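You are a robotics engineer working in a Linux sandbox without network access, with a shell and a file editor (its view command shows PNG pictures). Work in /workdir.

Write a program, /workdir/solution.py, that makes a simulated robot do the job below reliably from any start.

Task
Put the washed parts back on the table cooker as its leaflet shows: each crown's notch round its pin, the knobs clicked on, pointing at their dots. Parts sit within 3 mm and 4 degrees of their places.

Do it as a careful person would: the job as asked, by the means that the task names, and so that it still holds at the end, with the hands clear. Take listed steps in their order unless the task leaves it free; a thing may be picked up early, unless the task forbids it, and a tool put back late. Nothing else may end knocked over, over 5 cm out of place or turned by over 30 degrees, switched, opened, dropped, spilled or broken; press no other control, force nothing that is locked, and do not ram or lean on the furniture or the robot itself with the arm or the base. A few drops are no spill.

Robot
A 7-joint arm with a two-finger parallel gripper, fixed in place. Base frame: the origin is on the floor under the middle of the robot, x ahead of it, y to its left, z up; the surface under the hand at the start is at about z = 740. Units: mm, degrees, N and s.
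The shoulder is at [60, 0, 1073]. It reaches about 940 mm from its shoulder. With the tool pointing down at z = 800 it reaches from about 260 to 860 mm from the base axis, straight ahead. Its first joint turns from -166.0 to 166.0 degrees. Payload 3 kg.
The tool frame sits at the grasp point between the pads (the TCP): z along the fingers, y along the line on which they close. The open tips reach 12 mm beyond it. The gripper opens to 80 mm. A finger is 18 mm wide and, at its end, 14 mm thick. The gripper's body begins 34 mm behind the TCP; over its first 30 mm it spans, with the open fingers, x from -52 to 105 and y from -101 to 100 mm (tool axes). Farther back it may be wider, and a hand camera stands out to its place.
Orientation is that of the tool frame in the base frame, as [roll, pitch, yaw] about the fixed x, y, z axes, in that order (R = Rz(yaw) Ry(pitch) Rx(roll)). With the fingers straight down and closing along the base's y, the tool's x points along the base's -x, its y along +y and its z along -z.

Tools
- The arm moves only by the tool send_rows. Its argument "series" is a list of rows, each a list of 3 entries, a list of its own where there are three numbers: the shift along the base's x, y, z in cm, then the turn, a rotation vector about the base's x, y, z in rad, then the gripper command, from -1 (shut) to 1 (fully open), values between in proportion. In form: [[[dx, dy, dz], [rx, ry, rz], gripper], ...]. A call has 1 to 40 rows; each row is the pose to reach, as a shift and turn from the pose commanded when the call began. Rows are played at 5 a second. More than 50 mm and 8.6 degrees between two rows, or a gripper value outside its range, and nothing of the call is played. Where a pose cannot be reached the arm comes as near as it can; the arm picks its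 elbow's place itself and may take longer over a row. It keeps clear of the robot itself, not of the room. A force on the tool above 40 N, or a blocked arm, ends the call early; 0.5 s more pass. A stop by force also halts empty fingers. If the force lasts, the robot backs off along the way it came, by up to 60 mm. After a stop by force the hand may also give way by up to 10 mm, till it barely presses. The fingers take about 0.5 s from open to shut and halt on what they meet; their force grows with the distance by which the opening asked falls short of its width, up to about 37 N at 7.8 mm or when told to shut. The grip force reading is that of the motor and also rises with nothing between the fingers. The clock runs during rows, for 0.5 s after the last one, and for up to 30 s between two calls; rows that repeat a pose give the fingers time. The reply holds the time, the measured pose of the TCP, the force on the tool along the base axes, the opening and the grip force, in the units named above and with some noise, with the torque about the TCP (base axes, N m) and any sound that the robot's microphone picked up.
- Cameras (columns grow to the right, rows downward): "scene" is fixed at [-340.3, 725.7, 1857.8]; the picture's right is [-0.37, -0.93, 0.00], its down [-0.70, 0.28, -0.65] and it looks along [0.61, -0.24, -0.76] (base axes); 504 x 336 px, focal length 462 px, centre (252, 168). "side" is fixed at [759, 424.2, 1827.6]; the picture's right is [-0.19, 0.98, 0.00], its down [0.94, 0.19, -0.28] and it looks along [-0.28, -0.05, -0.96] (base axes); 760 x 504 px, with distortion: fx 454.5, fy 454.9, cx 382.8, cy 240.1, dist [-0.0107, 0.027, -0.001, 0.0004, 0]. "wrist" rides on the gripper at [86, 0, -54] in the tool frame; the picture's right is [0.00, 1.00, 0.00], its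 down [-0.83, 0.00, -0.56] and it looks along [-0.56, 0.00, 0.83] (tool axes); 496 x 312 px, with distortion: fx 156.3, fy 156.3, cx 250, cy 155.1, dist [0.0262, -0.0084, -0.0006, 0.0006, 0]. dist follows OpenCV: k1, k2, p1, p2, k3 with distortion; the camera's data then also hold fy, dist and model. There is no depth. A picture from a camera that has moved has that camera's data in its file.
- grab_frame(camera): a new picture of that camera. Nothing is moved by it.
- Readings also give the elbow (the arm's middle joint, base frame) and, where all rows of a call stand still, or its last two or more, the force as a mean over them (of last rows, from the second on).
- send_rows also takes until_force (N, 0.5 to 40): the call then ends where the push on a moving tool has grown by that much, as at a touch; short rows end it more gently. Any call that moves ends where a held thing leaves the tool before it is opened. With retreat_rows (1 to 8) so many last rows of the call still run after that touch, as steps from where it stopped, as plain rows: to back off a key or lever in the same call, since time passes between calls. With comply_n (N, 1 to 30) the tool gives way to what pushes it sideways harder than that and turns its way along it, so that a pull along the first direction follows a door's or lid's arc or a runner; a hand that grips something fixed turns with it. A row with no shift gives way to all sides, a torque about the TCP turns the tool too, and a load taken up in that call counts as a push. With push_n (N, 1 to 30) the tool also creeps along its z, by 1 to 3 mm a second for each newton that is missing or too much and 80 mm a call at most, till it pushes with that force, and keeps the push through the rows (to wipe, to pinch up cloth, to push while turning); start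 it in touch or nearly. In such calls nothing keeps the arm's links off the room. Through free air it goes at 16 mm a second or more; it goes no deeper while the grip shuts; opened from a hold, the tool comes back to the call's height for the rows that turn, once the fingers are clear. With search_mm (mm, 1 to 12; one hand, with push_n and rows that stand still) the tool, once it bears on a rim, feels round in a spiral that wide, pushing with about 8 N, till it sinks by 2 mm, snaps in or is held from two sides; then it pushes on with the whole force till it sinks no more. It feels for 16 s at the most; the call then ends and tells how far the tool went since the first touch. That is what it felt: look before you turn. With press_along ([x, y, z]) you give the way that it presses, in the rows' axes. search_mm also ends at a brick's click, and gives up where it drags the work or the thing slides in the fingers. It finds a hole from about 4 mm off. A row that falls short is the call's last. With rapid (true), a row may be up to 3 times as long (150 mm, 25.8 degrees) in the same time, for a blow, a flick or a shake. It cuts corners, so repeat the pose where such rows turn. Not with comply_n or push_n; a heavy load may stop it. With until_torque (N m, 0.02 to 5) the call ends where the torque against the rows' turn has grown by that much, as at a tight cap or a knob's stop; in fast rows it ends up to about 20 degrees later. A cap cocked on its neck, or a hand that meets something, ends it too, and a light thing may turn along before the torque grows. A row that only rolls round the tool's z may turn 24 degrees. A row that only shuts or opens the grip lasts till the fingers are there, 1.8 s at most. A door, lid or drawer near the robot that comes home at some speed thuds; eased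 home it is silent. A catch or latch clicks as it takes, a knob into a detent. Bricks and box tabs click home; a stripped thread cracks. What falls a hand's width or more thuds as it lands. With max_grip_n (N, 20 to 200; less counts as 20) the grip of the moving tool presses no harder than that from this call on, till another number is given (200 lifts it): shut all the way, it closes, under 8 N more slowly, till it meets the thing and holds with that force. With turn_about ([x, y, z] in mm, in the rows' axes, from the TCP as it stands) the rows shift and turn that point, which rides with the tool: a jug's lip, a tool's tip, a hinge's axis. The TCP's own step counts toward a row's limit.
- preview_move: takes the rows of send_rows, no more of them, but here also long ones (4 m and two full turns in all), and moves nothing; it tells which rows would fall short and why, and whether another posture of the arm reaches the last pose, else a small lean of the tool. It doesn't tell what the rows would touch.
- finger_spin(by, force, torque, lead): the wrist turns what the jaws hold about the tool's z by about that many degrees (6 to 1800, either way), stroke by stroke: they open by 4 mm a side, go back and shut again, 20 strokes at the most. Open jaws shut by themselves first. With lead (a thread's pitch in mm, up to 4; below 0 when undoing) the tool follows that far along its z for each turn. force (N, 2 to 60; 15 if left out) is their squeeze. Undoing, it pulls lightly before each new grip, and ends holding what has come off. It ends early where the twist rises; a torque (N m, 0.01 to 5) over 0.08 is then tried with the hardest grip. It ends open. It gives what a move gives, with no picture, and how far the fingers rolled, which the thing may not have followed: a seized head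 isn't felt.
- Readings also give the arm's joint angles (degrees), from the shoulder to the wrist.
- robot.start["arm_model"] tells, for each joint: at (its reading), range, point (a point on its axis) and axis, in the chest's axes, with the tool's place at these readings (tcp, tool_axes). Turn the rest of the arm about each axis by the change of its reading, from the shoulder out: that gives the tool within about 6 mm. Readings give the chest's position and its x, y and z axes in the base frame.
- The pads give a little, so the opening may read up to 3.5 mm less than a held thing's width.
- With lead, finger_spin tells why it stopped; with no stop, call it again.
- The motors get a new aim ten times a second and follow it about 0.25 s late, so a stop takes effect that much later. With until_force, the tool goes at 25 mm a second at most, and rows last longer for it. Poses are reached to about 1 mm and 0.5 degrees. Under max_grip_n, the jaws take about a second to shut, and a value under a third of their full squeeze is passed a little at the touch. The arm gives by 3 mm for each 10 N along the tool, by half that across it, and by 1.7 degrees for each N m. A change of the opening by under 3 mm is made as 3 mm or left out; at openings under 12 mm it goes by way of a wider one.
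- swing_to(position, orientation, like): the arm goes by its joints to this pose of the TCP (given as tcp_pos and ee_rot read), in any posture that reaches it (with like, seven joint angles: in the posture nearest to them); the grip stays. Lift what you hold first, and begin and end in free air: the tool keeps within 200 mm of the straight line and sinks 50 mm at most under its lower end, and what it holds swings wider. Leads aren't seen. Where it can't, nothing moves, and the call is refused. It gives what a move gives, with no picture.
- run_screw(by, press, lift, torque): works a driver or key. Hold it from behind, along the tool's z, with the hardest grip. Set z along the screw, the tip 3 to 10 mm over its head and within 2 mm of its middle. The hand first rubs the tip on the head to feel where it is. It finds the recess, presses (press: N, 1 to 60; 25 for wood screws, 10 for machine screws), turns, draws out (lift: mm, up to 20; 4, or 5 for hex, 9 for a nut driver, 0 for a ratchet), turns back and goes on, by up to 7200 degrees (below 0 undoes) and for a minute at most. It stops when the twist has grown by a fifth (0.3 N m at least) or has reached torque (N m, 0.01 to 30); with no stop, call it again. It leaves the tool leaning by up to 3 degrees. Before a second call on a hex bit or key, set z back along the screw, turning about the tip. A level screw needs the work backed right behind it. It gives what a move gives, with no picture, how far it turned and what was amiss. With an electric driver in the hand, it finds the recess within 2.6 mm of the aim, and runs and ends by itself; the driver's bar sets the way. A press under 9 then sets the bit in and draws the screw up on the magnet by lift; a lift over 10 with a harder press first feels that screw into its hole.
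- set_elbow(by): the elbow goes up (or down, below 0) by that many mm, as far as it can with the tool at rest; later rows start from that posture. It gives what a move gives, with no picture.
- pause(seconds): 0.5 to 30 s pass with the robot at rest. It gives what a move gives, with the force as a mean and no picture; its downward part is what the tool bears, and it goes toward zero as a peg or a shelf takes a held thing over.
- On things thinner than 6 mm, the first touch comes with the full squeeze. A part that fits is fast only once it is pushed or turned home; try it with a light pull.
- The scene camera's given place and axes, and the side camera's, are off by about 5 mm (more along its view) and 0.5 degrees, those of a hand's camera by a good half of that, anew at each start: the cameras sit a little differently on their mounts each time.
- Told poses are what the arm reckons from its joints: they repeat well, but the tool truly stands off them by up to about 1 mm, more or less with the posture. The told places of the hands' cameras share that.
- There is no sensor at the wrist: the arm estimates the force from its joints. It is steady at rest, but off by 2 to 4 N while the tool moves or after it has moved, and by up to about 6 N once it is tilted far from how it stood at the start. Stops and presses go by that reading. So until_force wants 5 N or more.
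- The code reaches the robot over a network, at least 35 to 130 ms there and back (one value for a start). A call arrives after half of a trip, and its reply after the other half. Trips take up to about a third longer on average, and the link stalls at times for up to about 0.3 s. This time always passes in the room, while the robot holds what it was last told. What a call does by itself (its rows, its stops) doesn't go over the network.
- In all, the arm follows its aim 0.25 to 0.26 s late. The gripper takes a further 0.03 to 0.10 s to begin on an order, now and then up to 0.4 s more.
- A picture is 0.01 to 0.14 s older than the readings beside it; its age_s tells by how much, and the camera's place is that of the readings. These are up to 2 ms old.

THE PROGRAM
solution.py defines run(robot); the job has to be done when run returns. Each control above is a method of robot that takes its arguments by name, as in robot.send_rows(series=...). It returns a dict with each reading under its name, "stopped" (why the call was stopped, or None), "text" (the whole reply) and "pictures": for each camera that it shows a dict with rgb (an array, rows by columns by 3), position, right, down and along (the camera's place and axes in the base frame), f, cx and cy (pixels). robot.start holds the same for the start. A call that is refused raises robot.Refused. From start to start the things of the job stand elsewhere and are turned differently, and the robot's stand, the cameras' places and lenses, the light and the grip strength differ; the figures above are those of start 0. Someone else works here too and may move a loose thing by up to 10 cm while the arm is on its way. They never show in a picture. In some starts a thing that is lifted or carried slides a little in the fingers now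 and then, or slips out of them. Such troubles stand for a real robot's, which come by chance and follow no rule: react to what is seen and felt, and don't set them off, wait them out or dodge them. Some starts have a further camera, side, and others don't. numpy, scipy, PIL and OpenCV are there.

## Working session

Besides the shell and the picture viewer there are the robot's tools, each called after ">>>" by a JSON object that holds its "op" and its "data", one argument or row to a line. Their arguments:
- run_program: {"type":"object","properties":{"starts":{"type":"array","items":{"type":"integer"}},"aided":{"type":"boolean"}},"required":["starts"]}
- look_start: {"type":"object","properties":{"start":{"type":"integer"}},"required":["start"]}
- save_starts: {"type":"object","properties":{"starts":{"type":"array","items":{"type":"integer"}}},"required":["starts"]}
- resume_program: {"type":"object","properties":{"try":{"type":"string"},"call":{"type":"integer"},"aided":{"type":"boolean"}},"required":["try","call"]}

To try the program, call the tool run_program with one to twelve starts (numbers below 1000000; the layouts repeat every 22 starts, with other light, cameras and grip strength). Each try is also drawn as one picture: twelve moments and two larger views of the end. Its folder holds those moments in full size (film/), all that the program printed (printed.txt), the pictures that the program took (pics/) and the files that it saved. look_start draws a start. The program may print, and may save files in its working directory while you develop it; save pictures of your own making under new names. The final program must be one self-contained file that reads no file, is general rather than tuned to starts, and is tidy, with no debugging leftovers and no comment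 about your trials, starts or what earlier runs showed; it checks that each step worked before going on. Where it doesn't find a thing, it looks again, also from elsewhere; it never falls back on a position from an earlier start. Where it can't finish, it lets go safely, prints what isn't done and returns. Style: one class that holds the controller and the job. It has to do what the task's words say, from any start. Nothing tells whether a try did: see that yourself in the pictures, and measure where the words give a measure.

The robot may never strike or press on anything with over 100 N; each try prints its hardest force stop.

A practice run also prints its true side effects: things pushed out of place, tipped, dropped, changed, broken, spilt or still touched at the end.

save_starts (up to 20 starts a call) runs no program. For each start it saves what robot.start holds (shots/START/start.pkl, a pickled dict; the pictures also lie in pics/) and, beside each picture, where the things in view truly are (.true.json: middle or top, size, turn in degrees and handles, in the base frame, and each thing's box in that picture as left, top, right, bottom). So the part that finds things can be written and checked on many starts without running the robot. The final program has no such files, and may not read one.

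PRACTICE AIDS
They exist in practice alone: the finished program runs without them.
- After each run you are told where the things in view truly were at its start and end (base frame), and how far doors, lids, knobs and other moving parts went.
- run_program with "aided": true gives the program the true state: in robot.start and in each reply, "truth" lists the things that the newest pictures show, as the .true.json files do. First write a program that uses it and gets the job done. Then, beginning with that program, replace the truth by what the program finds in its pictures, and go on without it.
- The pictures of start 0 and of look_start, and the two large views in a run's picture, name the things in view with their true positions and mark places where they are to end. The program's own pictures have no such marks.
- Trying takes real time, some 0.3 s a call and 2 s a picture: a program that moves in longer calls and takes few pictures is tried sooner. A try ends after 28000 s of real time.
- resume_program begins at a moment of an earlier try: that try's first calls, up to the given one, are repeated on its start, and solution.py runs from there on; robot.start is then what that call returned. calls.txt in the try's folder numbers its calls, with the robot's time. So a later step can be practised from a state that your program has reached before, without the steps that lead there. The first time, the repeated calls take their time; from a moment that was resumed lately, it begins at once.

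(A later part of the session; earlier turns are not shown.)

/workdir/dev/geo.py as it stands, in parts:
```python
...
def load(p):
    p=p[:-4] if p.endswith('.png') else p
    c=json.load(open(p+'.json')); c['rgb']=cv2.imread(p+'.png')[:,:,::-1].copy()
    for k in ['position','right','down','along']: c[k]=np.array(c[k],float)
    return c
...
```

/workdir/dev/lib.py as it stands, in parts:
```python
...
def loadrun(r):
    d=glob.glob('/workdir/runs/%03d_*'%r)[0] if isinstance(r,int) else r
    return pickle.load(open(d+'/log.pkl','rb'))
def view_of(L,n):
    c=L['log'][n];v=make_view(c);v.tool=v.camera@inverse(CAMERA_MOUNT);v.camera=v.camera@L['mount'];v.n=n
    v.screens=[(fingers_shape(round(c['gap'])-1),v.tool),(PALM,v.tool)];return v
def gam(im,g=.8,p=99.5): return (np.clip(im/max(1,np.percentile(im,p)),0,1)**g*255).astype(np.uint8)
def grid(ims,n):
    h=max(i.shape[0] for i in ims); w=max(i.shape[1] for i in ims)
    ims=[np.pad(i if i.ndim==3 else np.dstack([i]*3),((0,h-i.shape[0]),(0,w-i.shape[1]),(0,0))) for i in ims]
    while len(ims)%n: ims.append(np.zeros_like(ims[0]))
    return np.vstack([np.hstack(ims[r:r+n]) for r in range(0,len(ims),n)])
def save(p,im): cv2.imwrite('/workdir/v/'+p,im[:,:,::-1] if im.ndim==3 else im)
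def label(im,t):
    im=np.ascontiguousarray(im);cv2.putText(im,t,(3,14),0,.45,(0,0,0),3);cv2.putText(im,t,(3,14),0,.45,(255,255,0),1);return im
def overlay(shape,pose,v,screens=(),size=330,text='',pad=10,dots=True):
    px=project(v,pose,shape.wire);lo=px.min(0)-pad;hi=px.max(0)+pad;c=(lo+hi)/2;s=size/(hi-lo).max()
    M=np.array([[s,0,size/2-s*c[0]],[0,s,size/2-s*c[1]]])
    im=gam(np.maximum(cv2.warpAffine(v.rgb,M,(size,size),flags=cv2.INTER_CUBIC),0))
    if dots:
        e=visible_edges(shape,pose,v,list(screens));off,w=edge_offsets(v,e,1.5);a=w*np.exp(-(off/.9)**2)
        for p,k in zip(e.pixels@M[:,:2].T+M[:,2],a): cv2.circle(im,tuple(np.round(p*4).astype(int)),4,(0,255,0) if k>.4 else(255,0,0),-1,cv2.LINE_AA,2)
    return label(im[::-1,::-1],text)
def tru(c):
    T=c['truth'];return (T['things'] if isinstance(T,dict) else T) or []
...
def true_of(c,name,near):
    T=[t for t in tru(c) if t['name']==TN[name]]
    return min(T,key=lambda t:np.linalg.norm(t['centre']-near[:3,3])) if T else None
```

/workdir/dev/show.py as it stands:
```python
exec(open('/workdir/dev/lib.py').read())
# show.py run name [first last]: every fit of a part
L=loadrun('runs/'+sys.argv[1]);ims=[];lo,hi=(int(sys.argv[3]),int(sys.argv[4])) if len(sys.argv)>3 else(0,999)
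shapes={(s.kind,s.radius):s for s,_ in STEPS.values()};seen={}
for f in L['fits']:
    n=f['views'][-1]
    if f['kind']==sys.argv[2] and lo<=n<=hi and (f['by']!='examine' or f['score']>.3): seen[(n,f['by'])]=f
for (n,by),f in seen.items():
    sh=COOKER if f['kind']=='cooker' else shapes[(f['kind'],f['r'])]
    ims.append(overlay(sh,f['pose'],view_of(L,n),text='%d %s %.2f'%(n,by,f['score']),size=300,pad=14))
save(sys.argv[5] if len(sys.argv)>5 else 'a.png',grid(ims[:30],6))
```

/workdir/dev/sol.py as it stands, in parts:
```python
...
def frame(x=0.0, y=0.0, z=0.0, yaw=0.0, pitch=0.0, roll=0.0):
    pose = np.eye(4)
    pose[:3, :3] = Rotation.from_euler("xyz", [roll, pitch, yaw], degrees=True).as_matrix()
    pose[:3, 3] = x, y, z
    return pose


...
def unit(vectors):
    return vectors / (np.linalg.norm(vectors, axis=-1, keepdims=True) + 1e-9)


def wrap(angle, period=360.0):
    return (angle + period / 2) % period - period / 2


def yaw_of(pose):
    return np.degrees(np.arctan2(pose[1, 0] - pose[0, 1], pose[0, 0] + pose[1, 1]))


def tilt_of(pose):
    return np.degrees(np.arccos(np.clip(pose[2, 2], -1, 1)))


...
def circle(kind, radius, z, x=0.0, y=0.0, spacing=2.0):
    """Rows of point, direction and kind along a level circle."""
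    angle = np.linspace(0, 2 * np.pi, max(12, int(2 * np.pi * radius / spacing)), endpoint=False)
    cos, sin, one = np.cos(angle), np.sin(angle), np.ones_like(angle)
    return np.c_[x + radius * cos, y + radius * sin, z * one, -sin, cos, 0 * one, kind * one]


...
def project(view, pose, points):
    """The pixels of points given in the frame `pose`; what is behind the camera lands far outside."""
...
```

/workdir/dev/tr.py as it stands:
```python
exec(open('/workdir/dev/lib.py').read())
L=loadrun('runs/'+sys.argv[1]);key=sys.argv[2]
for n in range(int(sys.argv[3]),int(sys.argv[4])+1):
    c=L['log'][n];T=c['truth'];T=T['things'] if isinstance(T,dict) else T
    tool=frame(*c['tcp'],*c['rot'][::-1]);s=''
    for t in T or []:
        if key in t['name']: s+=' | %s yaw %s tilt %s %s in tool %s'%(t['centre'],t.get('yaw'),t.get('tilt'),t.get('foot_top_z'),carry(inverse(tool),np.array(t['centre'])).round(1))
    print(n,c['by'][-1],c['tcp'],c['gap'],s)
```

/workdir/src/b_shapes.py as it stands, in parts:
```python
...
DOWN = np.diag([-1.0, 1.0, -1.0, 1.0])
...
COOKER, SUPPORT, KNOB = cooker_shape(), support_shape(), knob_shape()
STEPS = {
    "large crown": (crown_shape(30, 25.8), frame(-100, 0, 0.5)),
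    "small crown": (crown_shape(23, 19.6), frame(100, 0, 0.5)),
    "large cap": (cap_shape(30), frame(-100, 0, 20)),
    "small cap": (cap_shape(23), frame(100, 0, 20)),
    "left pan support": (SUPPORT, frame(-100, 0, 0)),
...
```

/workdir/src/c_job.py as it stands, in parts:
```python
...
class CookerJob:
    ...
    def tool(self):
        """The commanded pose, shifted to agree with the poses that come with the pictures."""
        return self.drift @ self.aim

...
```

```bash
cd /workdir; grep -n "== right pan" -A32 runs/021_start20/trace.txt | head -48; grep -n "== right pan" -A22 runs/021_start20/trace.txt | tail -26;  grep -n "== small crown" -A42 runs/021_start11/trace.txt | head -60
```

```text
98:  240 == right pan support cpu 26
99-  252   examine support 73 [49] [130.  778.1 740.4] 16.1  0.16
100-  252   examine support 73 [48] [174.9 804.  740.4] -9.0  0.19
101-  252   examine support 73 [48] [732.4 246.  740.4] 73.2  0.22
102-  252   examine ring 50 [47] [721.  235.1 740.4] 11.3  0.74
103-  252   examine knob 18 [47] [611.7 115.9 740.4] 114.5  0.83
104-  252   examine knob 18 [48] [242.2 372.7 740.4] 94.1  0.79
105-  273   examine support 73 [51, 52] [446.8 525.5 802.3] -44.7 tilt 0 0.24
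106-  273   examine support 73 [51, 52] [581.6 373.9 789.6] -14.6 tilt 11 0.16
107-  273   examine support 73 [51, 52] [555.7 406.2 839.7] 48.0 tilt 13 0.14
108-  273   examine support 73 [51, 52] [511.8 615.1 843.7] 2.3 tilt 27 0.14
109-  273   examine support 73 [51, 52] [461.2 385.1 798.1] 36.7 tilt 27 0.08
110-  273   examine support 73 [51, 52] [517.7 495.8 790.7] -9.9 tilt 6 0.14
111-  314   examine support 73 [55] [120.1 772.2 740.4] -31.6  0.19
112-  314   examine support 73 [54] [851.2 284.  740.4] 35.7  0.17
113-  314   examine support 73 [54] [729.9 248.1 740.4] -25.9  0.17
114-  314   examine ring 50 [53] [721.1 235.5 740.4] 11.1  0.70
115-  314   examine knob 18 [53] [611.7 116.3 740.4] 111.0  0.82
116-  314   examine knob 18 [54] [242.6 372.5 740.4] 92.2  0.73
117-  326   examine support 73 [56] [309.2 680.2 740.4] -20.9  0.05
118-  335   examine support 73 [57, 58] [446.7 524.9 801.2] -45.2 tilt 1 0.08
119-  335   examine support 73 [57, 58] [512.7 587.7 839.4] -7.3 tilt 4 0.24
120-  335   examine support 73 [57, 58] [369.  627.7 805.5] 22.8 tilt 5 0.07
121-  335   examine support 73 [57, 58] [399.4 630.8 832.8] 89.7 tilt 6 0.09
122-  335   examine support 73 [57, 58] [330.4 600.9 857.6] 13.0 tilt 5 0.10
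123-  335   examine support 73 [57, 58] [387.  459.2 821.6] -21.2 tilt 25 0.10
124-  377   examine ring 50 [59] [720.8 234.6 740.4] 11.4  0.77
125-  377   examine knob 18 [59] [611.8 115.6 740.4] 115.1  0.77
126-  377   examine knob 18 [60] [242.2 372.9 740.4] 95.1  0.81
127-  386   examine support 73 [62] [735.2 213.2 740.4] -19.0  0.13
128-  386   examine support 73 [62] [738.3 236.8 740.4] 0.0  0.11
129-  386   examine support 73 [62] [760.6 249.5 740.4] -17.4  0.11
130-  386   examine support 73 [62] [661.1 143.  740.4] 39.8  0.04
--
139:  452 == right pan support cpu 171
140-  461   examine support 73 [69] [170.1 811.3 740.4] -10.9  0.18
141-  461   examine support 73 [70] [130.2 776.9 740.4] 16.6  0.15
142-  461   examine support 73 [69] [731.9 245.7 740.4] 72.7  0.24
143-  461   examine ring 50 [68] [721.  235.3 740.4] 11.2  0.74
144-  461   examine knob 18 [68] [611.6 116.1 740.4] 115.9  0.83
145-  461   examine knob 18 [69] [242.2 372.7 740.4] 94.0  0.79
146-  480   examine support 73 [72, 73] [446.6 526.2 800.1] 45.7 tilt 1 0.17
147-  480   examine support 73 [72, 73] [592.8 375.4 791.1] 39.9 tilt 17 0.18
148-  480   examine support 73 [72, 73] [462.7 390.1 803.9] -12.1 tilt 13 0.06
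149-  480   examine support 73 [72, 73] [516.6 603.6 845.5] -41.4 tilt 3 0.12
150-  480   examine support 73 [72, 73] [518.4 496.1 788.9] -10.3 tilt 5 0.13
151-  480   examine support 73 [72, 73] [520.  463.6 839. ] -2.5 tilt 18 0.11
152-  520   examine support 73 [76] [123.2 773.  740.4] -20.9  0.20
284- 1121   examine support 73 [134] [343.4 736.1 740.4] 38.2  0.06
285- 1121   examine support 73 [134] [317.2 699.2 740.4] 1.1  0.05
--
306: 1231 == right pan support cpu 728
307- 1241   examine support 73 [145] [130.2 777.1 740.4] 15.6  0.16
308- 1241   examine support 73 [144] [731.9 245.5 740.4] -16.8  0.25
309- 1241   examine support 73 [144] [734.6 222.5 740.4] 3.7  0.16
310- 1241   examine ring 50 [143] [720.7 235.3 740.4] 11.2  0.73
311- 1241   examine knob 18 [143] [611.5 116.2 740.4] 113.2  0.85
312- 1241   examine knob 18 [144] [242.2 372.6 740.4] 94.2  0.82
313- 1253   examine support 73 [146] [289.2 377.3 740.4] 26.1  0.14
314- 1261   examine support 73 [147, 148] [447.  526.  801.6] 45.5 tilt 1 0.31
315- 1261   examine support 73 [147, 148] [582.  372.5 790.8] -11.8 tilt 17 0.19
316- 1261   examine support 73 [147, 148] [555.6 405.6 839.9] -42.8 tilt 14 0.14
317- 1261   examine support 73 [147, 148] [463.1 386.1 801.3] 118.8 tilt 24 0.05
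318- 1261   examine support 73 [147, 148] [523.8 496.9 796. ] -9.1 tilt 4 0.13
319- 1261   examine support 73 [147, 148] [511.9 606.7 838.5] -4.3 tilt 4 0.10
320- 1301   examine support 73 [151] [119.6 772.  740.4] -32.4  0.19
321- 1301   examine support 73 [150] [730.  248.3 740.4] 67.6  0.18
322- 1301   examine ring 50 [149] [721.3 235.8 740.4] 11.2  0.70
323- 1301   examine knob 18 [149] [611.8 116.6 740.4] 110.7  0.83
324- 1301   examine knob 18 [150] [242.5 372.7 740.4] 90.7  0.72
325- 1312   examine support 73 [152] [299.3 685.  740.4] -27.9  0.06
326- 1312   examine support 73 [152] [351.4 738.4 740.4] 60.0  0.04
327- 1322   examine support 73 [153, 154] [445.7 524.8 800.4] -45.1 tilt 3 0.08
328- 1322   examine support 73 [153, 154] [512.8 588.  839.4] -7.8 tilt 4 0.23
34:   85 == small crown cpu 19
35-   88   examine crown 23 [17] [371.1 304.5 740.8] -35.7  0.60
36-   95   examine crown 23 [18] [371.  303.4 740.8] -22.8  0.51
37-   95   notch 133.2 lead 1.00
38-   95  plan 4.2 head 253 -> 75 tilt 20 z 24 w 46 strain 0.0 0.0 out 0.0 clear [24. 10. 25.  7.] 
39-  104   fit pick crown [19] [ 0.2  0.3 -0.   0.   0.  -0.1] 0.49
40-  109   grip 0 45.1 34.8
41-  109   fit pick crown [20] [-0.3  0.  -0.  -0.   0.  -0.2] 0.47
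42-  116   fit check_hold crown [21] [ 0.1 -0.1  0.  -0.2 -0.1 -2.6] 0.40
43-  116   fit check_hold crown [21] [-0. -0. -0.  0. -0.  0.] 0.34
44-  116   SLID [-0.3  0.   0.9 -0.8 -3.8  2.5]
45-  116   fit check_cooker cooker [21] [-0.1  0.2 -0.   0.   0.  -0. ] 0.75
46-  119   play 8 8 z 833.1 want 821.2 gap 44.0   in row 6: TOUCH
47-  136   play 8 4 [0, 0, -1] 2 z 832.7 want 833.1 gap 44.0  [0.0, -0.6, -0.1] 
48-  138   fit check_hold crown [22] [ 0.1 -0.  -0.8 -0.2 -0.1  2.2] 0.28
49-  138   fit check_hold crown [22] [-0.  0.  0. -0.  0. -0.] 0.19
50-  138   SLID [ 0.5  0.  -1.1  0.9  4.1 -1.9]
51-  138   misfit [1.6 5.8 4.1 2.2]
52-  140   fit check_hold crown [23] [ 0.  -0.1  0.7  0.1 -0.1  0.8] 0.30
53-  140   fit check_hold crown [23] [ 0.  0.  0. -0.  0.  0.] 0.30
54-  140   fit check_cooker cooker [23] [ 0.   0.3 -0.   0.   0.  -0. ] 0.75
55-  144   play 8 8 z 832.4 want 820.0 gap 44.0   in row 6: TOUCH
56-  161   play 8 4 [0, 0, -1] 2 z 832.3 want 832.4 gap 44.0  [-1.7, -0.4, -0.1] 
57-  162   fit check_hold crown [24] [-0.   0.2  0.5  0.6 -0.   1.8] 0.33
58-  162   fit check_hold crown [24] [ 0.  0.  0. -0.  0. -0.] 0.18
59-  162   SLID [ 1.9  0.  -5.1  0.5 -4.6 -1.7]
60-  162   misfit [ 1.6 11.   4.7  1.8]
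61-  165   fit check_hold crown [25] [ 0.   0.1  0.5  0.3 -0.1  0.8] 0.28
62-  165   fit check_hold crown [25] [ 0. -0. -0.  0.  0.  0.] 0.30
63-  165   fit check_cooker cooker [25] [-0.2  0.4 -0.   0.   0.  -0. ] 0.68
64-  167   play 8 8 z 832.8 want 814.6 gap 44.0   in row 3: TOUCH
65-  185   play 8 4 [0, 0, -1] 2 z 832.5 want 832.8 gap 44.0  [-4.3, 1.4, -0.1] 
66-  186   fit check_hold crown [26] [ 0.   0.1 -1.8  0.1 -0.   0.1] 0.27
67-  186   fit check_hold crown [26] [ 0. -0. -0.  0.  0.  0.] 0.20
68-  186   SLID [-2.4 -0.   5.3  0.1  3.9 -0.1]
69-  186   misfit [3.2 5.7 4.  0.2]
70-  188 !! it wouldn't sit in its place
71-  189   grip 0 44.0 30.4
72-  198   play 8 13 z 765.5 want 752.9 gap 44.0   in row 8: TOUCH
73:  204 == small crown cpu 20
74-  210   examine crown 23 [27] [376.8 306.1 740.8] 145.2  0.65
75-  217   examine crown 23 [28] [376.7 305.5 740.8] 145.7  0.50
76-  217   notch 145.7 lead 0.90
77-  217  plan 4.6 head 251 -> 60 tilt 20 z 24 w 46 strain 0.0 0.0 out 0.0 clear [15.  8. 25.  7.] 
78-  225   fit pick crown [29] [-0.1  0.2 -0.  -0.   0.   0.1] 0.48
79-  231   grip 0 43.7 34.7
80-  231   fit pick crown [30] [-0.2  0.6 -0.  -0.   0.   0. ] 0.50
81-  238   fit check_hold crown [31] [-0.1 -0.2 -0.3 -0.5  0.3  0.1] 0.48
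82-  238   fit check_cooker cooker [31] [-0.   0.4 -0.   0.   0.   0. ] 0.70
83-  241   play 8 8 z 826.7 want 819.4 gap 43.7   in row 7: TOUCH
84-  241   fit check_hold crown [32] [-0.2 -0.3 -0.3 -0.9  0.5  0.2] 0.56
85-  241   misfit [0.9 0.3 0.  0.2]
86-  247   examine crown 23 [34] [624.3 346.4 803.5] -45.5  0.58
87-  247   notch -45.5 lead 1.13
88-  247   misfit [0.5 0.3 0.  0.3]
89-  247   fit sits crown [33, 34] [ 0.4  0.5  0.  -0.   0.  -0.2] 0.50
90-  247   fit sits crown [33, 34] [-0.3 -1.2 -0.7 -3.6  0.6 -0.1] 0.50
91-  247   misfit [0.7 0.  0.  0.2]
92-  247 == large cap cpu 22
93-  251   examine cap 30 [35] [433.1 248.2 740.8] -45.2  0.53
```

```bash
cd /workdir; python3 dev/tr.py 021_start11 'small burner crown' 18 27 | cut -c1-200; python3 dev/show.py 021_start11 crown 18 32; cat > /tmp/a.py <<'E'
exec(open('/workdir/dev/lib.py').read())
L=loadrun('runs/021_start20')
ims=[]
for n in (47,48,49,53,54,55):
    v=view_of(L,n);im=gam(v.rgb);p=project(v,np.eye(4),np.array([[858.,348,745]]))[0]
    cv2.circle(im,tuple(int(a) for a in p),5,(255,0,0),1);ims.append(label(im,str(n)))
    print([t['centre'] for t in tru(L['log'][n]) if t['name']=='pan support'])
save('b.png',grid(ims,3))
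E
python3 /tmp/a.py; head -30 runs/021_start20/trace.txt
```

```text
18 look_down_on [316.6, 351.0, 819.0] 79.9  | [371.0, 305.0, 752.0] yaw 133.0 tilt 0 [740.0, 765.0] in tool [70.9 -0.1 67.4]
19 pick [371.7, 304.1, 804.3] 62.1  | [371.0, 305.0, 752.0] yaw 133.0 tilt 0 [740.0, 765.0] in tool [-17.9  -1.   49.1]
20 pick [371.0, 304.5, 764.7] 45.1  | [371.0, 305.0, 752.0] yaw 133.0 tilt 0 [740.0, 765.0] in tool [-4.1 -0.4 12. ]
21 seat [623.0, 346.8, 852.1] 44.3  | [623.0, 347.0, 839.0] yaw -35.0 tilt 0 [827.0, 852.0] in tool [-4.6  0.2 12.3]
22 seat [623.8, 347.8, 832.6] 44.0  | [622.0, 347.0, 821.0] yaw -29.0 tilt 15 [801.0, 841.0] in tool [-2.9  0.2 11.4]
23 seat [623.8, 347.8, 853.2] 44.0  | [622.0, 347.0, 842.0] yaw -29.0 tilt 15 [822.0, 861.0] in tool [-2.7  0.3 11. ]
24 seat [623.3, 347.4, 832.1] 44.0  | [622.0, 347.0, 821.0] yaw -31.0 tilt 15 [801.0, 841.0] in tool [-2.4  0.2 10.9]
25 seat [623.4, 347.4, 852.4] 44.0  | [622.0, 347.0, 841.0] yaw -31.0 tilt 15 [821.0, 861.0] in tool [-2.5  0.3 11.2]
26 seat [621.2, 347.9, 832.6] 44.0  | [619.0, 347.0, 822.0] yaw -33.0 tilt 15 [802.0, 842.0] in tool [-2.2  0.2 10.6]
27 look_at [371.2, 304.6, 887.5] 79.9  | [377.0, 307.0, 752.0] yaw 146.0 tilt 0 [740.0, 765.0] in tool [ -6.3  -2.3 135.5]
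[[447.0, 525.0, 824.0], [858.0, 348.0, 762.0]]
[[447.0, 525.0, 824.0], [858.0, 348.0, 762.0]]
[[447.0, 525.0, 824.0], [858.0, 348.0, 762.0]]
[[447.0, 525.0, 824.0], [858.0, 348.0, 762.0]]
[[447.0, 525.0, 824.0], [858.0, 348.0, 762.0]]
[[447.0, 525.0, 824.0], [858.0, 348.0, 762.0]]
    6   fit confirm_cooker cooker [0] [ 1.3 -1.   2.9 -0.  -0.   0.8] 0.84
    6   fit confirm_cooker cooker [0] [ 2.   2.2 -2.1 -0.  -0.  -0.4] 0.24
    6   fit confirm_cooker cooker [0] [-11.9  -3.6   0.4   0.   -0.    0.4] 0.48
   27 calib [ 1.56  0.6   3.57 -0.19 -0.03  0.  ] [516.61 453.12 802.43] -45.12
   37   examine support 73 [8] [290.9 676.3 740.4] 43.2  0.90
   37   examine support 73 [8] [129.8 777.1 740.4] 16.3  0.15
   37   examine support 73 [7] [360.7 792.4 740.4] 58.6  0.07
   37   examine support 73 [7] [734.7 222.8 740.4] 93.7  0.16
   37   examine ring 50 [6] [720.7 235.1 740.4] 11.2  0.73
   37   examine cap 30 [7] [498.6 168.8 740.4] -45.1  0.74
   37   examine cap 23 [7] [192.9 431.6 740.4] -45.1  0.78
   37   examine crown 30 [8] [207.5 563.8 740.4] -35.1  0.68
   37   examine crown 23 [7] [374.1 295.  740.4] -39.1  0.62
   37   examine knob 18 [6] [611.7 116.  740.4] 115.6  0.83
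   37   examine knob 18 [7] [242.4 372.7 740.4] 94.5  0.77
   37 == large crown cpu 18
   52   examine crown 30 [9] [207.6 564.7 740.4] -35.8  0.69
   58   examine crown 30 [10] [207.1 564.9 740.4] -29.0  0.54
   58   notch 103.0 lead 0.47
   69   examine crown 30 [10, 11] [207.7 564.6 740.4] 102.8  0.45
   69   notch 102.8 lead 0.88
   69  plan 1.1 head 238 -> 90 tilt 0 z 21 w 60 strain 0.0 0.0 out 0.1 clear [17. 25. 25.  6.] 
   76   fit pick crown [12] [-0.3  0.3 -0.   0.  -0.   0.3] 0.51
   82   grip 0 59.3 37.3
   82   fit pick crown [13] [-0.3 -0.1  0.   0.  -0.  -0.5] 0.55
   88   fit check_hold crown [14] [-0.   0.1  0.1  0.2  0.  -0. ] 0.60
   88   fit check_cooker cooker [14] [-0.4 -0.3  0.   0.  -0.   0.1] 0.69
   91   play 8 7 z 824.4 want 816.9 gap 59.3   in row 6: TOUCH
   91   fit check_hold crown [15] [ 0.  -0.5 -0.7 -1.5 -0.  -0.1] 0.66
   91   misfit [0.9 0.3 0.  0.2]
```

View /workdir/v/a.png

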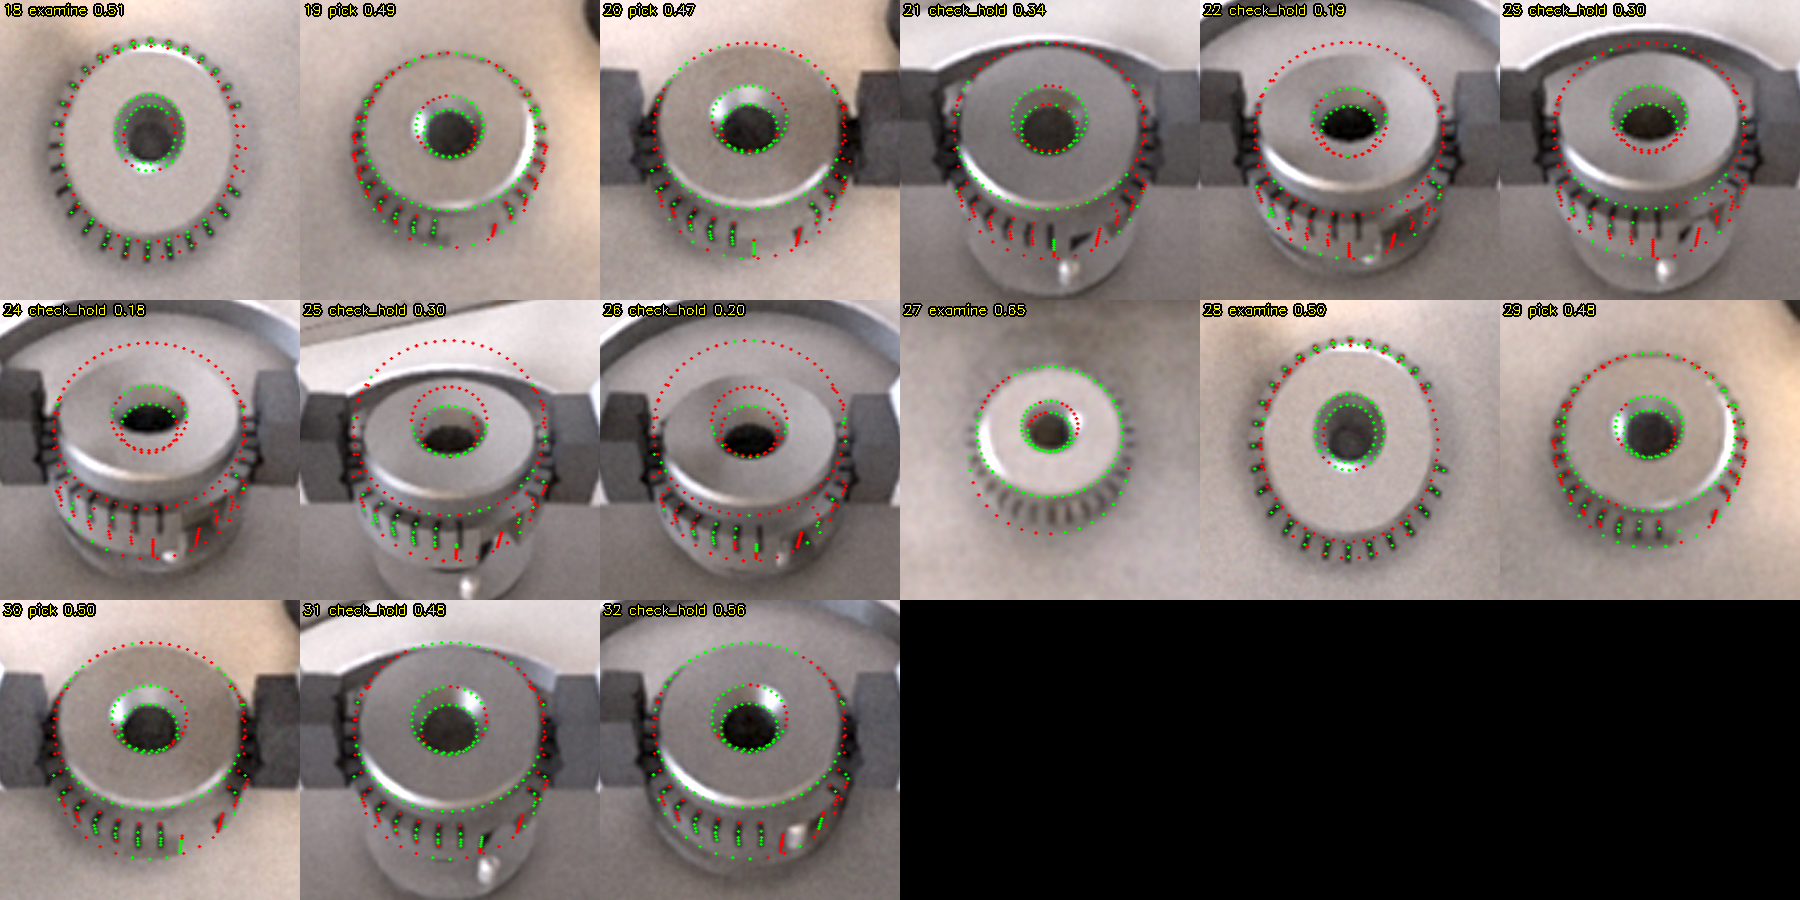

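View /workdir/v/b.png

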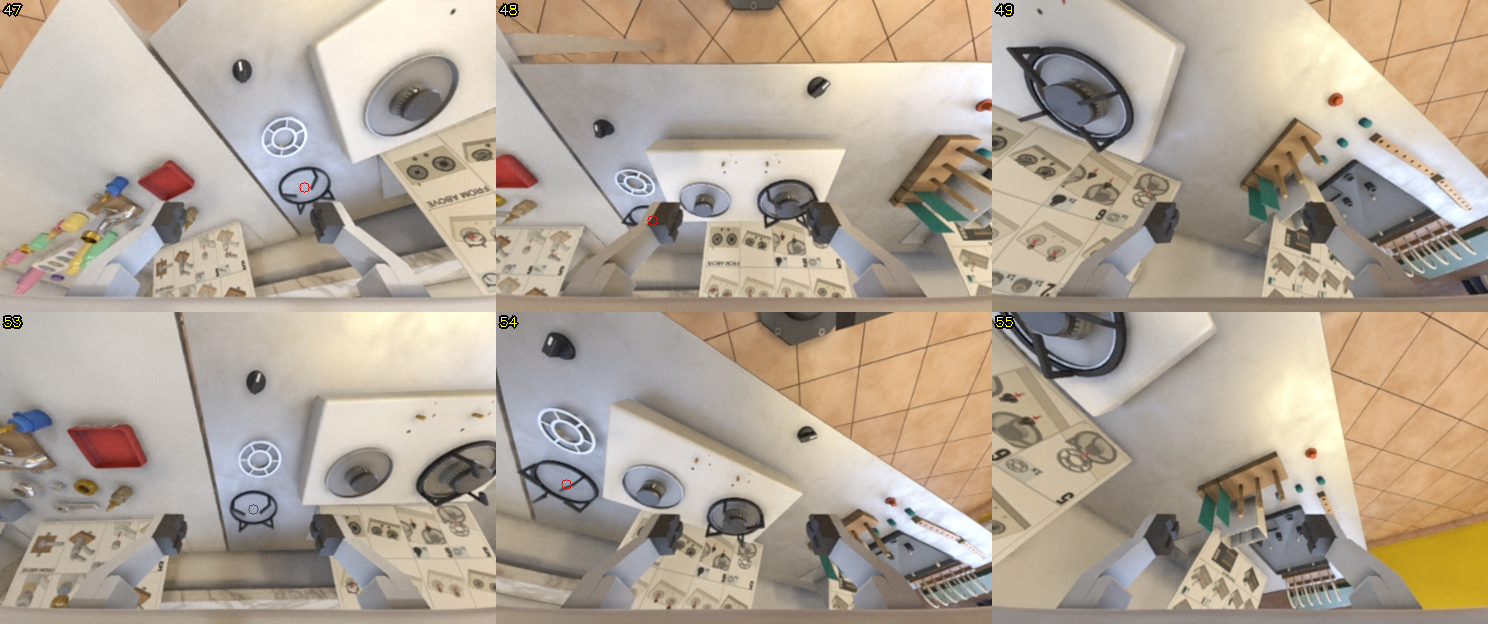

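```bash
cd /workdir; cat > /tmp/a.py <<'E'
exec(open('/workdir/dev/lib.py').read())
rows=[]
for r in sorted(glob.glob('runs/016_*')+glob.glob('runs/021_*')+glob.glob('runs/012_*')):
    try: L=loadrun(r)
    except: continue
    G=L['log']
    for n,c in enumerate(G[:-1]):
        if 'crown' in c['name'] and c['by'][-1]=='pick' and G[n+1]['by'][-1]=='seat' and c.get('truth'):
            out=[]
            for k in (n-1,n,n+1):
                d=G[k];tool=frame(*d['tcp'],*d['rot'][::-1]);t=true_of(d,c['name'],tool)
                out.append(wrap(yaw_of(tool@DOWN)-t['yaw']))
            rows.append((c['name'],out[0]%360,wrap(out[1]-out[0]),wrap(out[2]-out[0]),180-tilt_of(tool),c['gap'],G[n+1]['gap'],r[5:]))
for x in sorted(rows): print('%s head %.0f turn at grip %.1f at seat %.1f lean %.0f gap %.1f %.1f %s'%x)
E
python3 /tmp/a.py
```

```text
large crown head 30 turn at grip -0.5 at seat -1.0 lean 10 gap 58.6 58.6 021_start9
large crown head 30 turn at grip 0.1 at seat -0.4 lean 10 gap 58.5 58.5 016_start0
large crown head 60 turn at grip -0.5 at seat 0.0 lean 0 gap 59.3 59.3 016_start16
large crown head 75 turn at grip 2.4 at seat 1.9 lean 0 gap 58.1 58.1 016_start1
large crown head 75 turn at grip 0.0 at seat -0.2 lean 0 gap 58.0 58.0 021_start4
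large crown head 76 turn at grip -1.0 at seat -1.2 lean 0 gap 58.3 58.3 012_start4
large crown head 90 turn at grip 1.9 at seat 1.8 lean 0 gap 59.3 59.3 021_start8
large crown head 90 turn at grip 0.5 at seat 0.4 lean 10 gap 59.3 59.3 021_start13
large crown head 90 turn at grip 0.1 at seat -0.1 lean 1 gap 59.4 59.4 021_start7
large crown head 90 turn at grip 0.5 at seat -0.1 lean 0 gap 59.2 59.2 021_start6
large crown head 90 turn at grip 0.4 at seat 0.0 lean 0 gap 59.3 59.3 021_start20
large crown head 90 turn at grip 0.4 at seat 0.2 lean 0 gap 59.3 59.3 016_start20
large crown head 90 turn at grip -0.5 at seat -0.5 lean 0 gap 59.6 59.6 021_start12
large crown head 90 turn at grip 0.0 at seat -0.1 lean 0 gap 59.2 59.2 012_start2
large crown head 105 turn at grip 0.1 at seat -1.7 lean 0 gap 58.2 57.8 016_start2
large crown head 120 turn at grip 0.0 at seat -0.5 lean 0 gap 59.1 59.1 021_start11
large crown head 120 turn at grip -0.0 at seat -0.0 lean 0 gap 59.1 59.1 012_start5
large crown head 120 turn at grip -0.1 at seat 0.5 lean 1 gap 59.1 59.1 021_start5
large crown head 135 turn at grip 0.5 at seat 0.6 lean 0 gap 58.8 58.8 012_start1
large crown head 135 turn at grip 0.4 at seat 0.7 lean 0 gap 58.8 58.8 012_start0
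large crown head 150 turn at grip 0.5 at seat 0.4 lean 0 gap 58.8 58.5 012_start3
large crown head 150 turn at grip 1.1 at seat 5.1 lean 10 gap 58.7 58.0 021_start14
large crown head 150 turn at grip 0.0 at seat 0.4 lean 0 gap 58.8 58.8 016_start3
large crown head 210 turn at grip 0.0 at seat 0.4 lean 0 gap 58.6 58.6 021_start10
small crown head 30 turn at grip -0.6 at seat -0.8 lean 0 gap 43.9 43.5 016_start3
small crown head 45 turn at grip -0.6 at seat -0.4 lean 10 gap 44.8 44.8 021_start20
small crown head 45 turn at grip -0.4 at seat -0.4 lean 10 gap 44.8 44.8 016_start20
small crown head 45 turn at grip 0.5 at seat -0.2 lean 0 gap 45.2 45.2 012_start3
small crown head 60 turn at grip 0.0 at seat -0.3 lean 20 gap 43.7 43.7 021_start11
small crown head 75 turn at grip 0.0 at seat 0.0 lean 10 gap 45.4 45.4 021_start14
small crown head 75 turn at grip -0.5 at seat -10.4 lean 20 gap 45.1 44.3 021_start11
small crown head 90 turn at grip 0.0 at seat 0.0 lean 0 gap 43.9 43.9 016_start0
small crown head 90 turn at grip 0.0 at seat 0.3 lean 10 gap 43.9 43.9 021_start12
small crown head 90 turn at grip -0.5 at seat -0.5 lean 10 gap 43.7 43.7 016_start1
small crown head 104 turn at grip 0.0 at seat -0.3 lean 10 gap 45.2 45.2 021_start6
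small crown head 105 turn at grip -0.5 at seat -0.5 lean 10 gap 45.0 45.0 021_start13
small crown head 105 turn at grip -0.5 at seat -1.0 lean 10 gap 45.0 45.0 021_start5
small crown head 105 turn at grip 0.5 at seat 0.6 lean 0 gap 45.0 45.0 012_start4
small crown head 105 turn at grip -0.5 at seat -0.9 lean 10 gap 45.0 45.0 012_start5
small crown head 105 turn at grip 0.2 at seat 0.5 lean 0 gap 45.0 45.0 021_start4
small crown head 119 turn at grip 0.1 at seat -0.1 lean 0 gap 43.7 43.7 021_start7
small crown head 120 turn at grip 0.0 at seat 0.1 lean 0 gap 43.8 43.8 012_start2
small crown head 120 turn at grip -0.0 at seat 0.1 lean 0 gap 43.8 43.8 016_start2
small crown head 135 turn at grip 0.5 at seat 0.2 lean 10 gap 45.2 45.2 016_start16
small crown head 150 turn at grip 0.1 at seat -0.1 lean 10 gap 43.8 43.8 021_start10
small crown head 150 turn at grip 0.1 at seat -0.2 lean 10 gap 43.8 43.8 021_start9
small crown head 209 turn at grip 0.5 at seat 0.4 lean 0 gap 43.8 43.5 021_start8
small crown head 210 turn at grip 0.0 at seat 0.1 lean 0 gap 43.9 43.9 012_start0
small crown head 210 turn at grip -0.1 at seat -0.6 lean 10 gap 43.7 43.3 012_start1
small crown head 210 turn at grip 0.0 at seat -0.6 lean 10 gap 43.7 43.7 012_start1
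small crown head 211 turn at grip 0.0 at seat -0.6 lean 0 gap 43.9 43.9 012_start0
small crown head 211 turn at grip -0.1 at seat -0.7 lean 0 gap 43.9 43.9 016_start0
```

```bash
cd /workdir; cat > /tmp/a.py <<'E'
exec(open('/workdir/dev/lib.py').read())
L=loadrun('runs/021_start14');ims=[]
P=frame(434,371,764,157,0,180)
for n in (66,67,68,69,70,71): ims.append(overlay(KNOB,P,view_of(L,n),size=300,dots=False,text=str(n)))
L=loadrun('runs/016_start1');R=STEPS['coffee pot ring'][0];P=frame(812,88,752,-120,0,180)
for n in (140,141,144,145,147,148): ims.append(overlay(R,P,view_of(L,n),size=300,dots=False,text=str(n)))
save('a.png',grid(ims,6))
E
python3 /tmp/a.py
```

```text
(no output)
```

View /workdir/v/a.png

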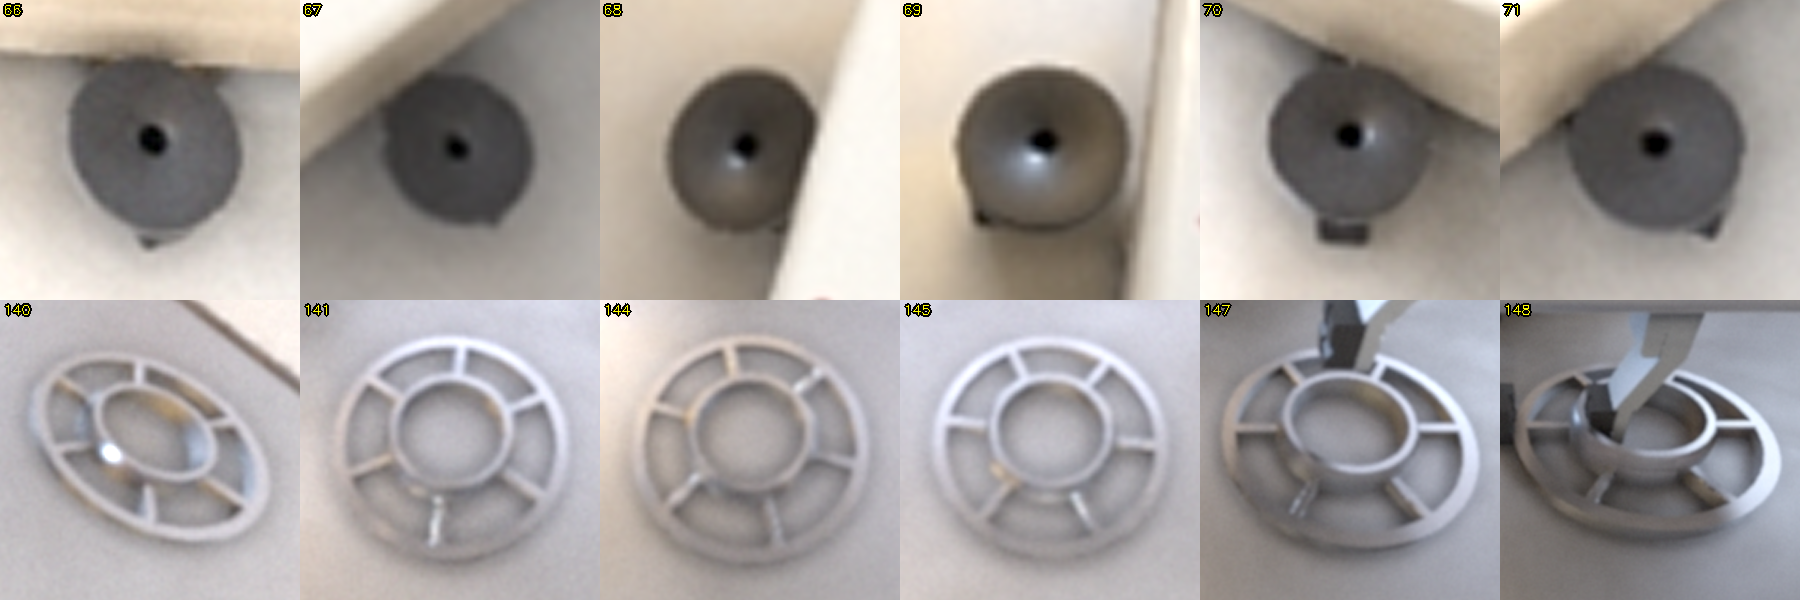

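```bash
cd /workdir; cat > /tmp/a.py <<'E'
exec(open('/workdir/dev/lib.py').read())
def dot(a,b): return (a*b).sum(-1,keepdims=True)
def posture(tools,shoulder):
    along=tools[...,:3,2];back=tools[...,:3,3]-207*along-shoulder
    forearm=unit(back*(1,1,0))
    for _ in range(3):
        across=unit(forearm-dot(forearm,along)*along)
        wrist=back-88*across
        stretch=np.sqrt(dot(wrist,wrist));out=unit(wrist*(1,1,0))
        slope=np.arcsin(wrist[...,2:]/stretch)-np.arccos(np.minimum((stretch+47600/stretch)/785.6,1))-0.211
        forearm=out*np.cos(slope)+np.sin(slope)*(0,0,1)
    fold=np.degrees(np.arccos(dot(forearm,along)))
    bend=np.degrees(np.arcsin(dot(along,out*np.sin(slope)-np.cos(slope)*(0,0,1))))
    wound=np.degrees(np.arctan2(-dot(across,tools[...,:3,1]),-dot(across,tools[...,:3,0])))
    return stretch[...,0],fold[...,0],bend[...,0],wrap(wound[...,0]-45)
rows=[]
for r in sorted(glob.glob('runs/016_*')+glob.glob('runs/021_*')):
    L=loadrun(r)
    for n,c in enumerate(L['log']):
        tool=frame(*c['tcp'],*c['rot'][::-1]);s,f,b,w=posture(tool,np.array([60,0,1073.]))
        rows.append([int(r.split('start')[1]),n,s,f,b,w,180-tilt_of(tool),*np.array(c['q'])[[2,4,5,6]]])
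A=np.array(rows);print('start n stretch fold bend wound lean q3 q5 q6 q7')
print(A[np.argsort(A[:,4])[:28]].round(0))
k=abs(A[:,7])<3;print(A[k][::40].round(0))
print(A[np.argsort(-abs(A[:,5]))[:12]].round(0))
E
python3 /tmp/a.py; python3 - <<'E'
import pickle
s=pickle.load(open('/workdir/shots/0/start.pkl','rb'));print(s['arm_model'])
E
```

```text
start n stretch fold bend wound lean q3 q5 q6 q7
[[   7.   62.  348.   18.  -18.  -91.   20.   27. -118.   13.  108.]
 [   3.   63.  349.   17.  -17.  -84.   20.   17. -114.    8.  110.]
 [   9.   67.  378.   16.  -16.  -31.   20.   24.   44.  -17.  -49.]
 [   7.   61.  321.   16.  -15.  -63.   20.   10. -111.    2.  104.]
 [  11.   20.  346.   15.  -15.   63.   20.    2. -124.    4.  -49.]
 [  13.   20.  256.   15.  -15.  -87.   10.  -51.  -64.  -23.   81.]
 [  11.   30.  351.   15.  -14.   62.   20.   -2. -122.    4.  -48.]
 [  11.   19.  311.   14.  -13.   90.   20.   -7. -110.   -0.  -64.]
 [  13.   65.  273.   13.  -12.  -81.   10.  -46.  -73.  -19.   88.]
 [   3.   62.  329.   13.  -12.  -73.   20.   -8. -100.   -2.  103.]
 [  11.   29.  318.   13.  -12.   84.   20.  -12. -105.   -0.  -64.]
 [  13.   62.  282.   12.  -12.   78.   10.  -39.  -56.  -14.  -95.]
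 [  13.   70.  350.   13.  -12.   61.   20.  -37.  114.   24. -124.]
 [  13.   69.  310.   13.  -11.   36.   20.  -39.  107.   18. -117.]
 [   5.   62.  395.   12.  -11.  -79.   20.  -21.  -31.  -11.   49.]
 [   9.   66.  364.   11.  -11.  -31.   20.   18.   35.  -11.  -40.]
 [  13.   19.  235.    8.   -8.  -72.   10.  -33.  -70.   -5.   77.]
 [  20.   22.  332.    7.   -7.  132.   10.   -5.  -19.   -6. -162.]
 [  20.   21.  332.    6.   -6.  132.   10.   -4.  -18.   -6. -163.]
 [  13.    2.  285.    6.   -6.  -45.   25.  -16.   -7.   -6.    5.]
 [   5.   61.  382.    8.   -6.  -75.   20.  -20.  -32.   -5.   50.]
 [  16.   71.  453.    7.   -6.  -31.   20.    7.  -12.   -6.   -3.]
 [  12.   28.  417.   12.   -6.   26.   20.   28.   44.   -5.  -81.]
 [  13.   64.  255.    6.   -5.  -68.   10.  -60. -103.  -24.  119.]
 [  13.   61.  261.    7.   -5.   92.   10.  -28.  -56.   -3. -101.]
 [   9.   21.  399.   12.   -5.   34.   21.   17.   76.    3. -110.]
 [  11.   38.  351.    5.   -5.  -32.   10.    7.   40.   -4.  -45.]
 [  10.   91.  449.    9.   -4.   -5.   20.   16.   12.   -4.  -40.]]
[[   0.    6.  613.   63.   63.  -45.    0.   -0.    0.   63.   -0.]
 [  20.  103.  687.   34.   34.  -45.   25.    1.   -1.   34.    0.]
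 [  11.   20.  346.   15.  -15.   63.   20.    2. -124.    4.  -49.]
 [  13.   27.  263.    3.   -3.  -13.    0.    0.   49.   -0.  -69.]
 [  20.    6.  546.   57.   57.  -45.    0.   -3.    1.   57.   -1.]
 [   4.   56.  543.   29.   29.  -53.    0.   -2.    3.   29.    6.]]
[[  11.   83.  419.   13.   13.  152.   10.   23.  -24.   15. -174.]
 [  11.   82.  415.   17.   17.  150.   10.   27.  -19.   18. -177.]
 [  20.   20.  323.    1.    0.  147.   10.    1.  -16.    0. -165.]
 [   0.  102.  497.   36.   36.  145.    0.   -2.    1.   36. -191.]
 [   0.  103.  499.   32.   32.  145.    0.   -3.    2.   32. -191.]
 [  12.   11.  513.   33.   33.  143.    0.   40.  -39.   41. -162.]
 [  20.   21.  321.    1.   -0.  142.   10.    2.  -18.    0. -164.]
 [  16.   20.  428.   11.   11.  141.   10.   32.  -48.   18. -148.]
 [  16.   21.  437.    6.    6.  140.   10.   25.  -55.   15. -143.]
 [  10.   24.  333.   17.   17.  138.    0.    6.   -4.   17. -180.]
 [  12.   68.  457.   16.   16.  137.   10.   25.  -31.   20. -159.]
 [  12.   67.  455.   20.   20.  136.   10.   30.  -29.   23. -161.]]
{'at': [31.12, -6.33, 0.14, 133.46, -0.08, 52.98, 31.23], 'range': [[-164.0, 164.0], [-99.0, 99.0], [-164.0, 164.0], [6.0, 174.0], [-164.0, 164.0], [-33.0, 179.0], [-209.0, 119.0]], 'point': [[60.0, 0.0, 0.0], [60.0, 0.0, 0.0], [30.2, -18.0, 314.1], [100.3, 24.6, 323.2], [404.6, 209.2, 157.1], [404.6, 209.2, 157.1], [479.6, 254.7, 49.9]], 'axis': [[0.0, 0.0, 1.0], [-0.5169, 0.8561, 0.0], [-0.0943, -0.057, 0.9939], [-0.519, 0.8548, -0.0003], [0.6815, 0.4136, -0.6037], [-0.5197, 0.8544, -0.0014], [-0.001, -0.0022, -1.0]], 'slides': [False, False, False, False, False, False, False], 'tcp': [479.5, 254.5, -50.1], 'tool_axes': [[-1.0, -0.0013, 0.001], [-0.0013, 1.0, -0.0022], [-0.001, -0.0022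, -1.0]]}
```

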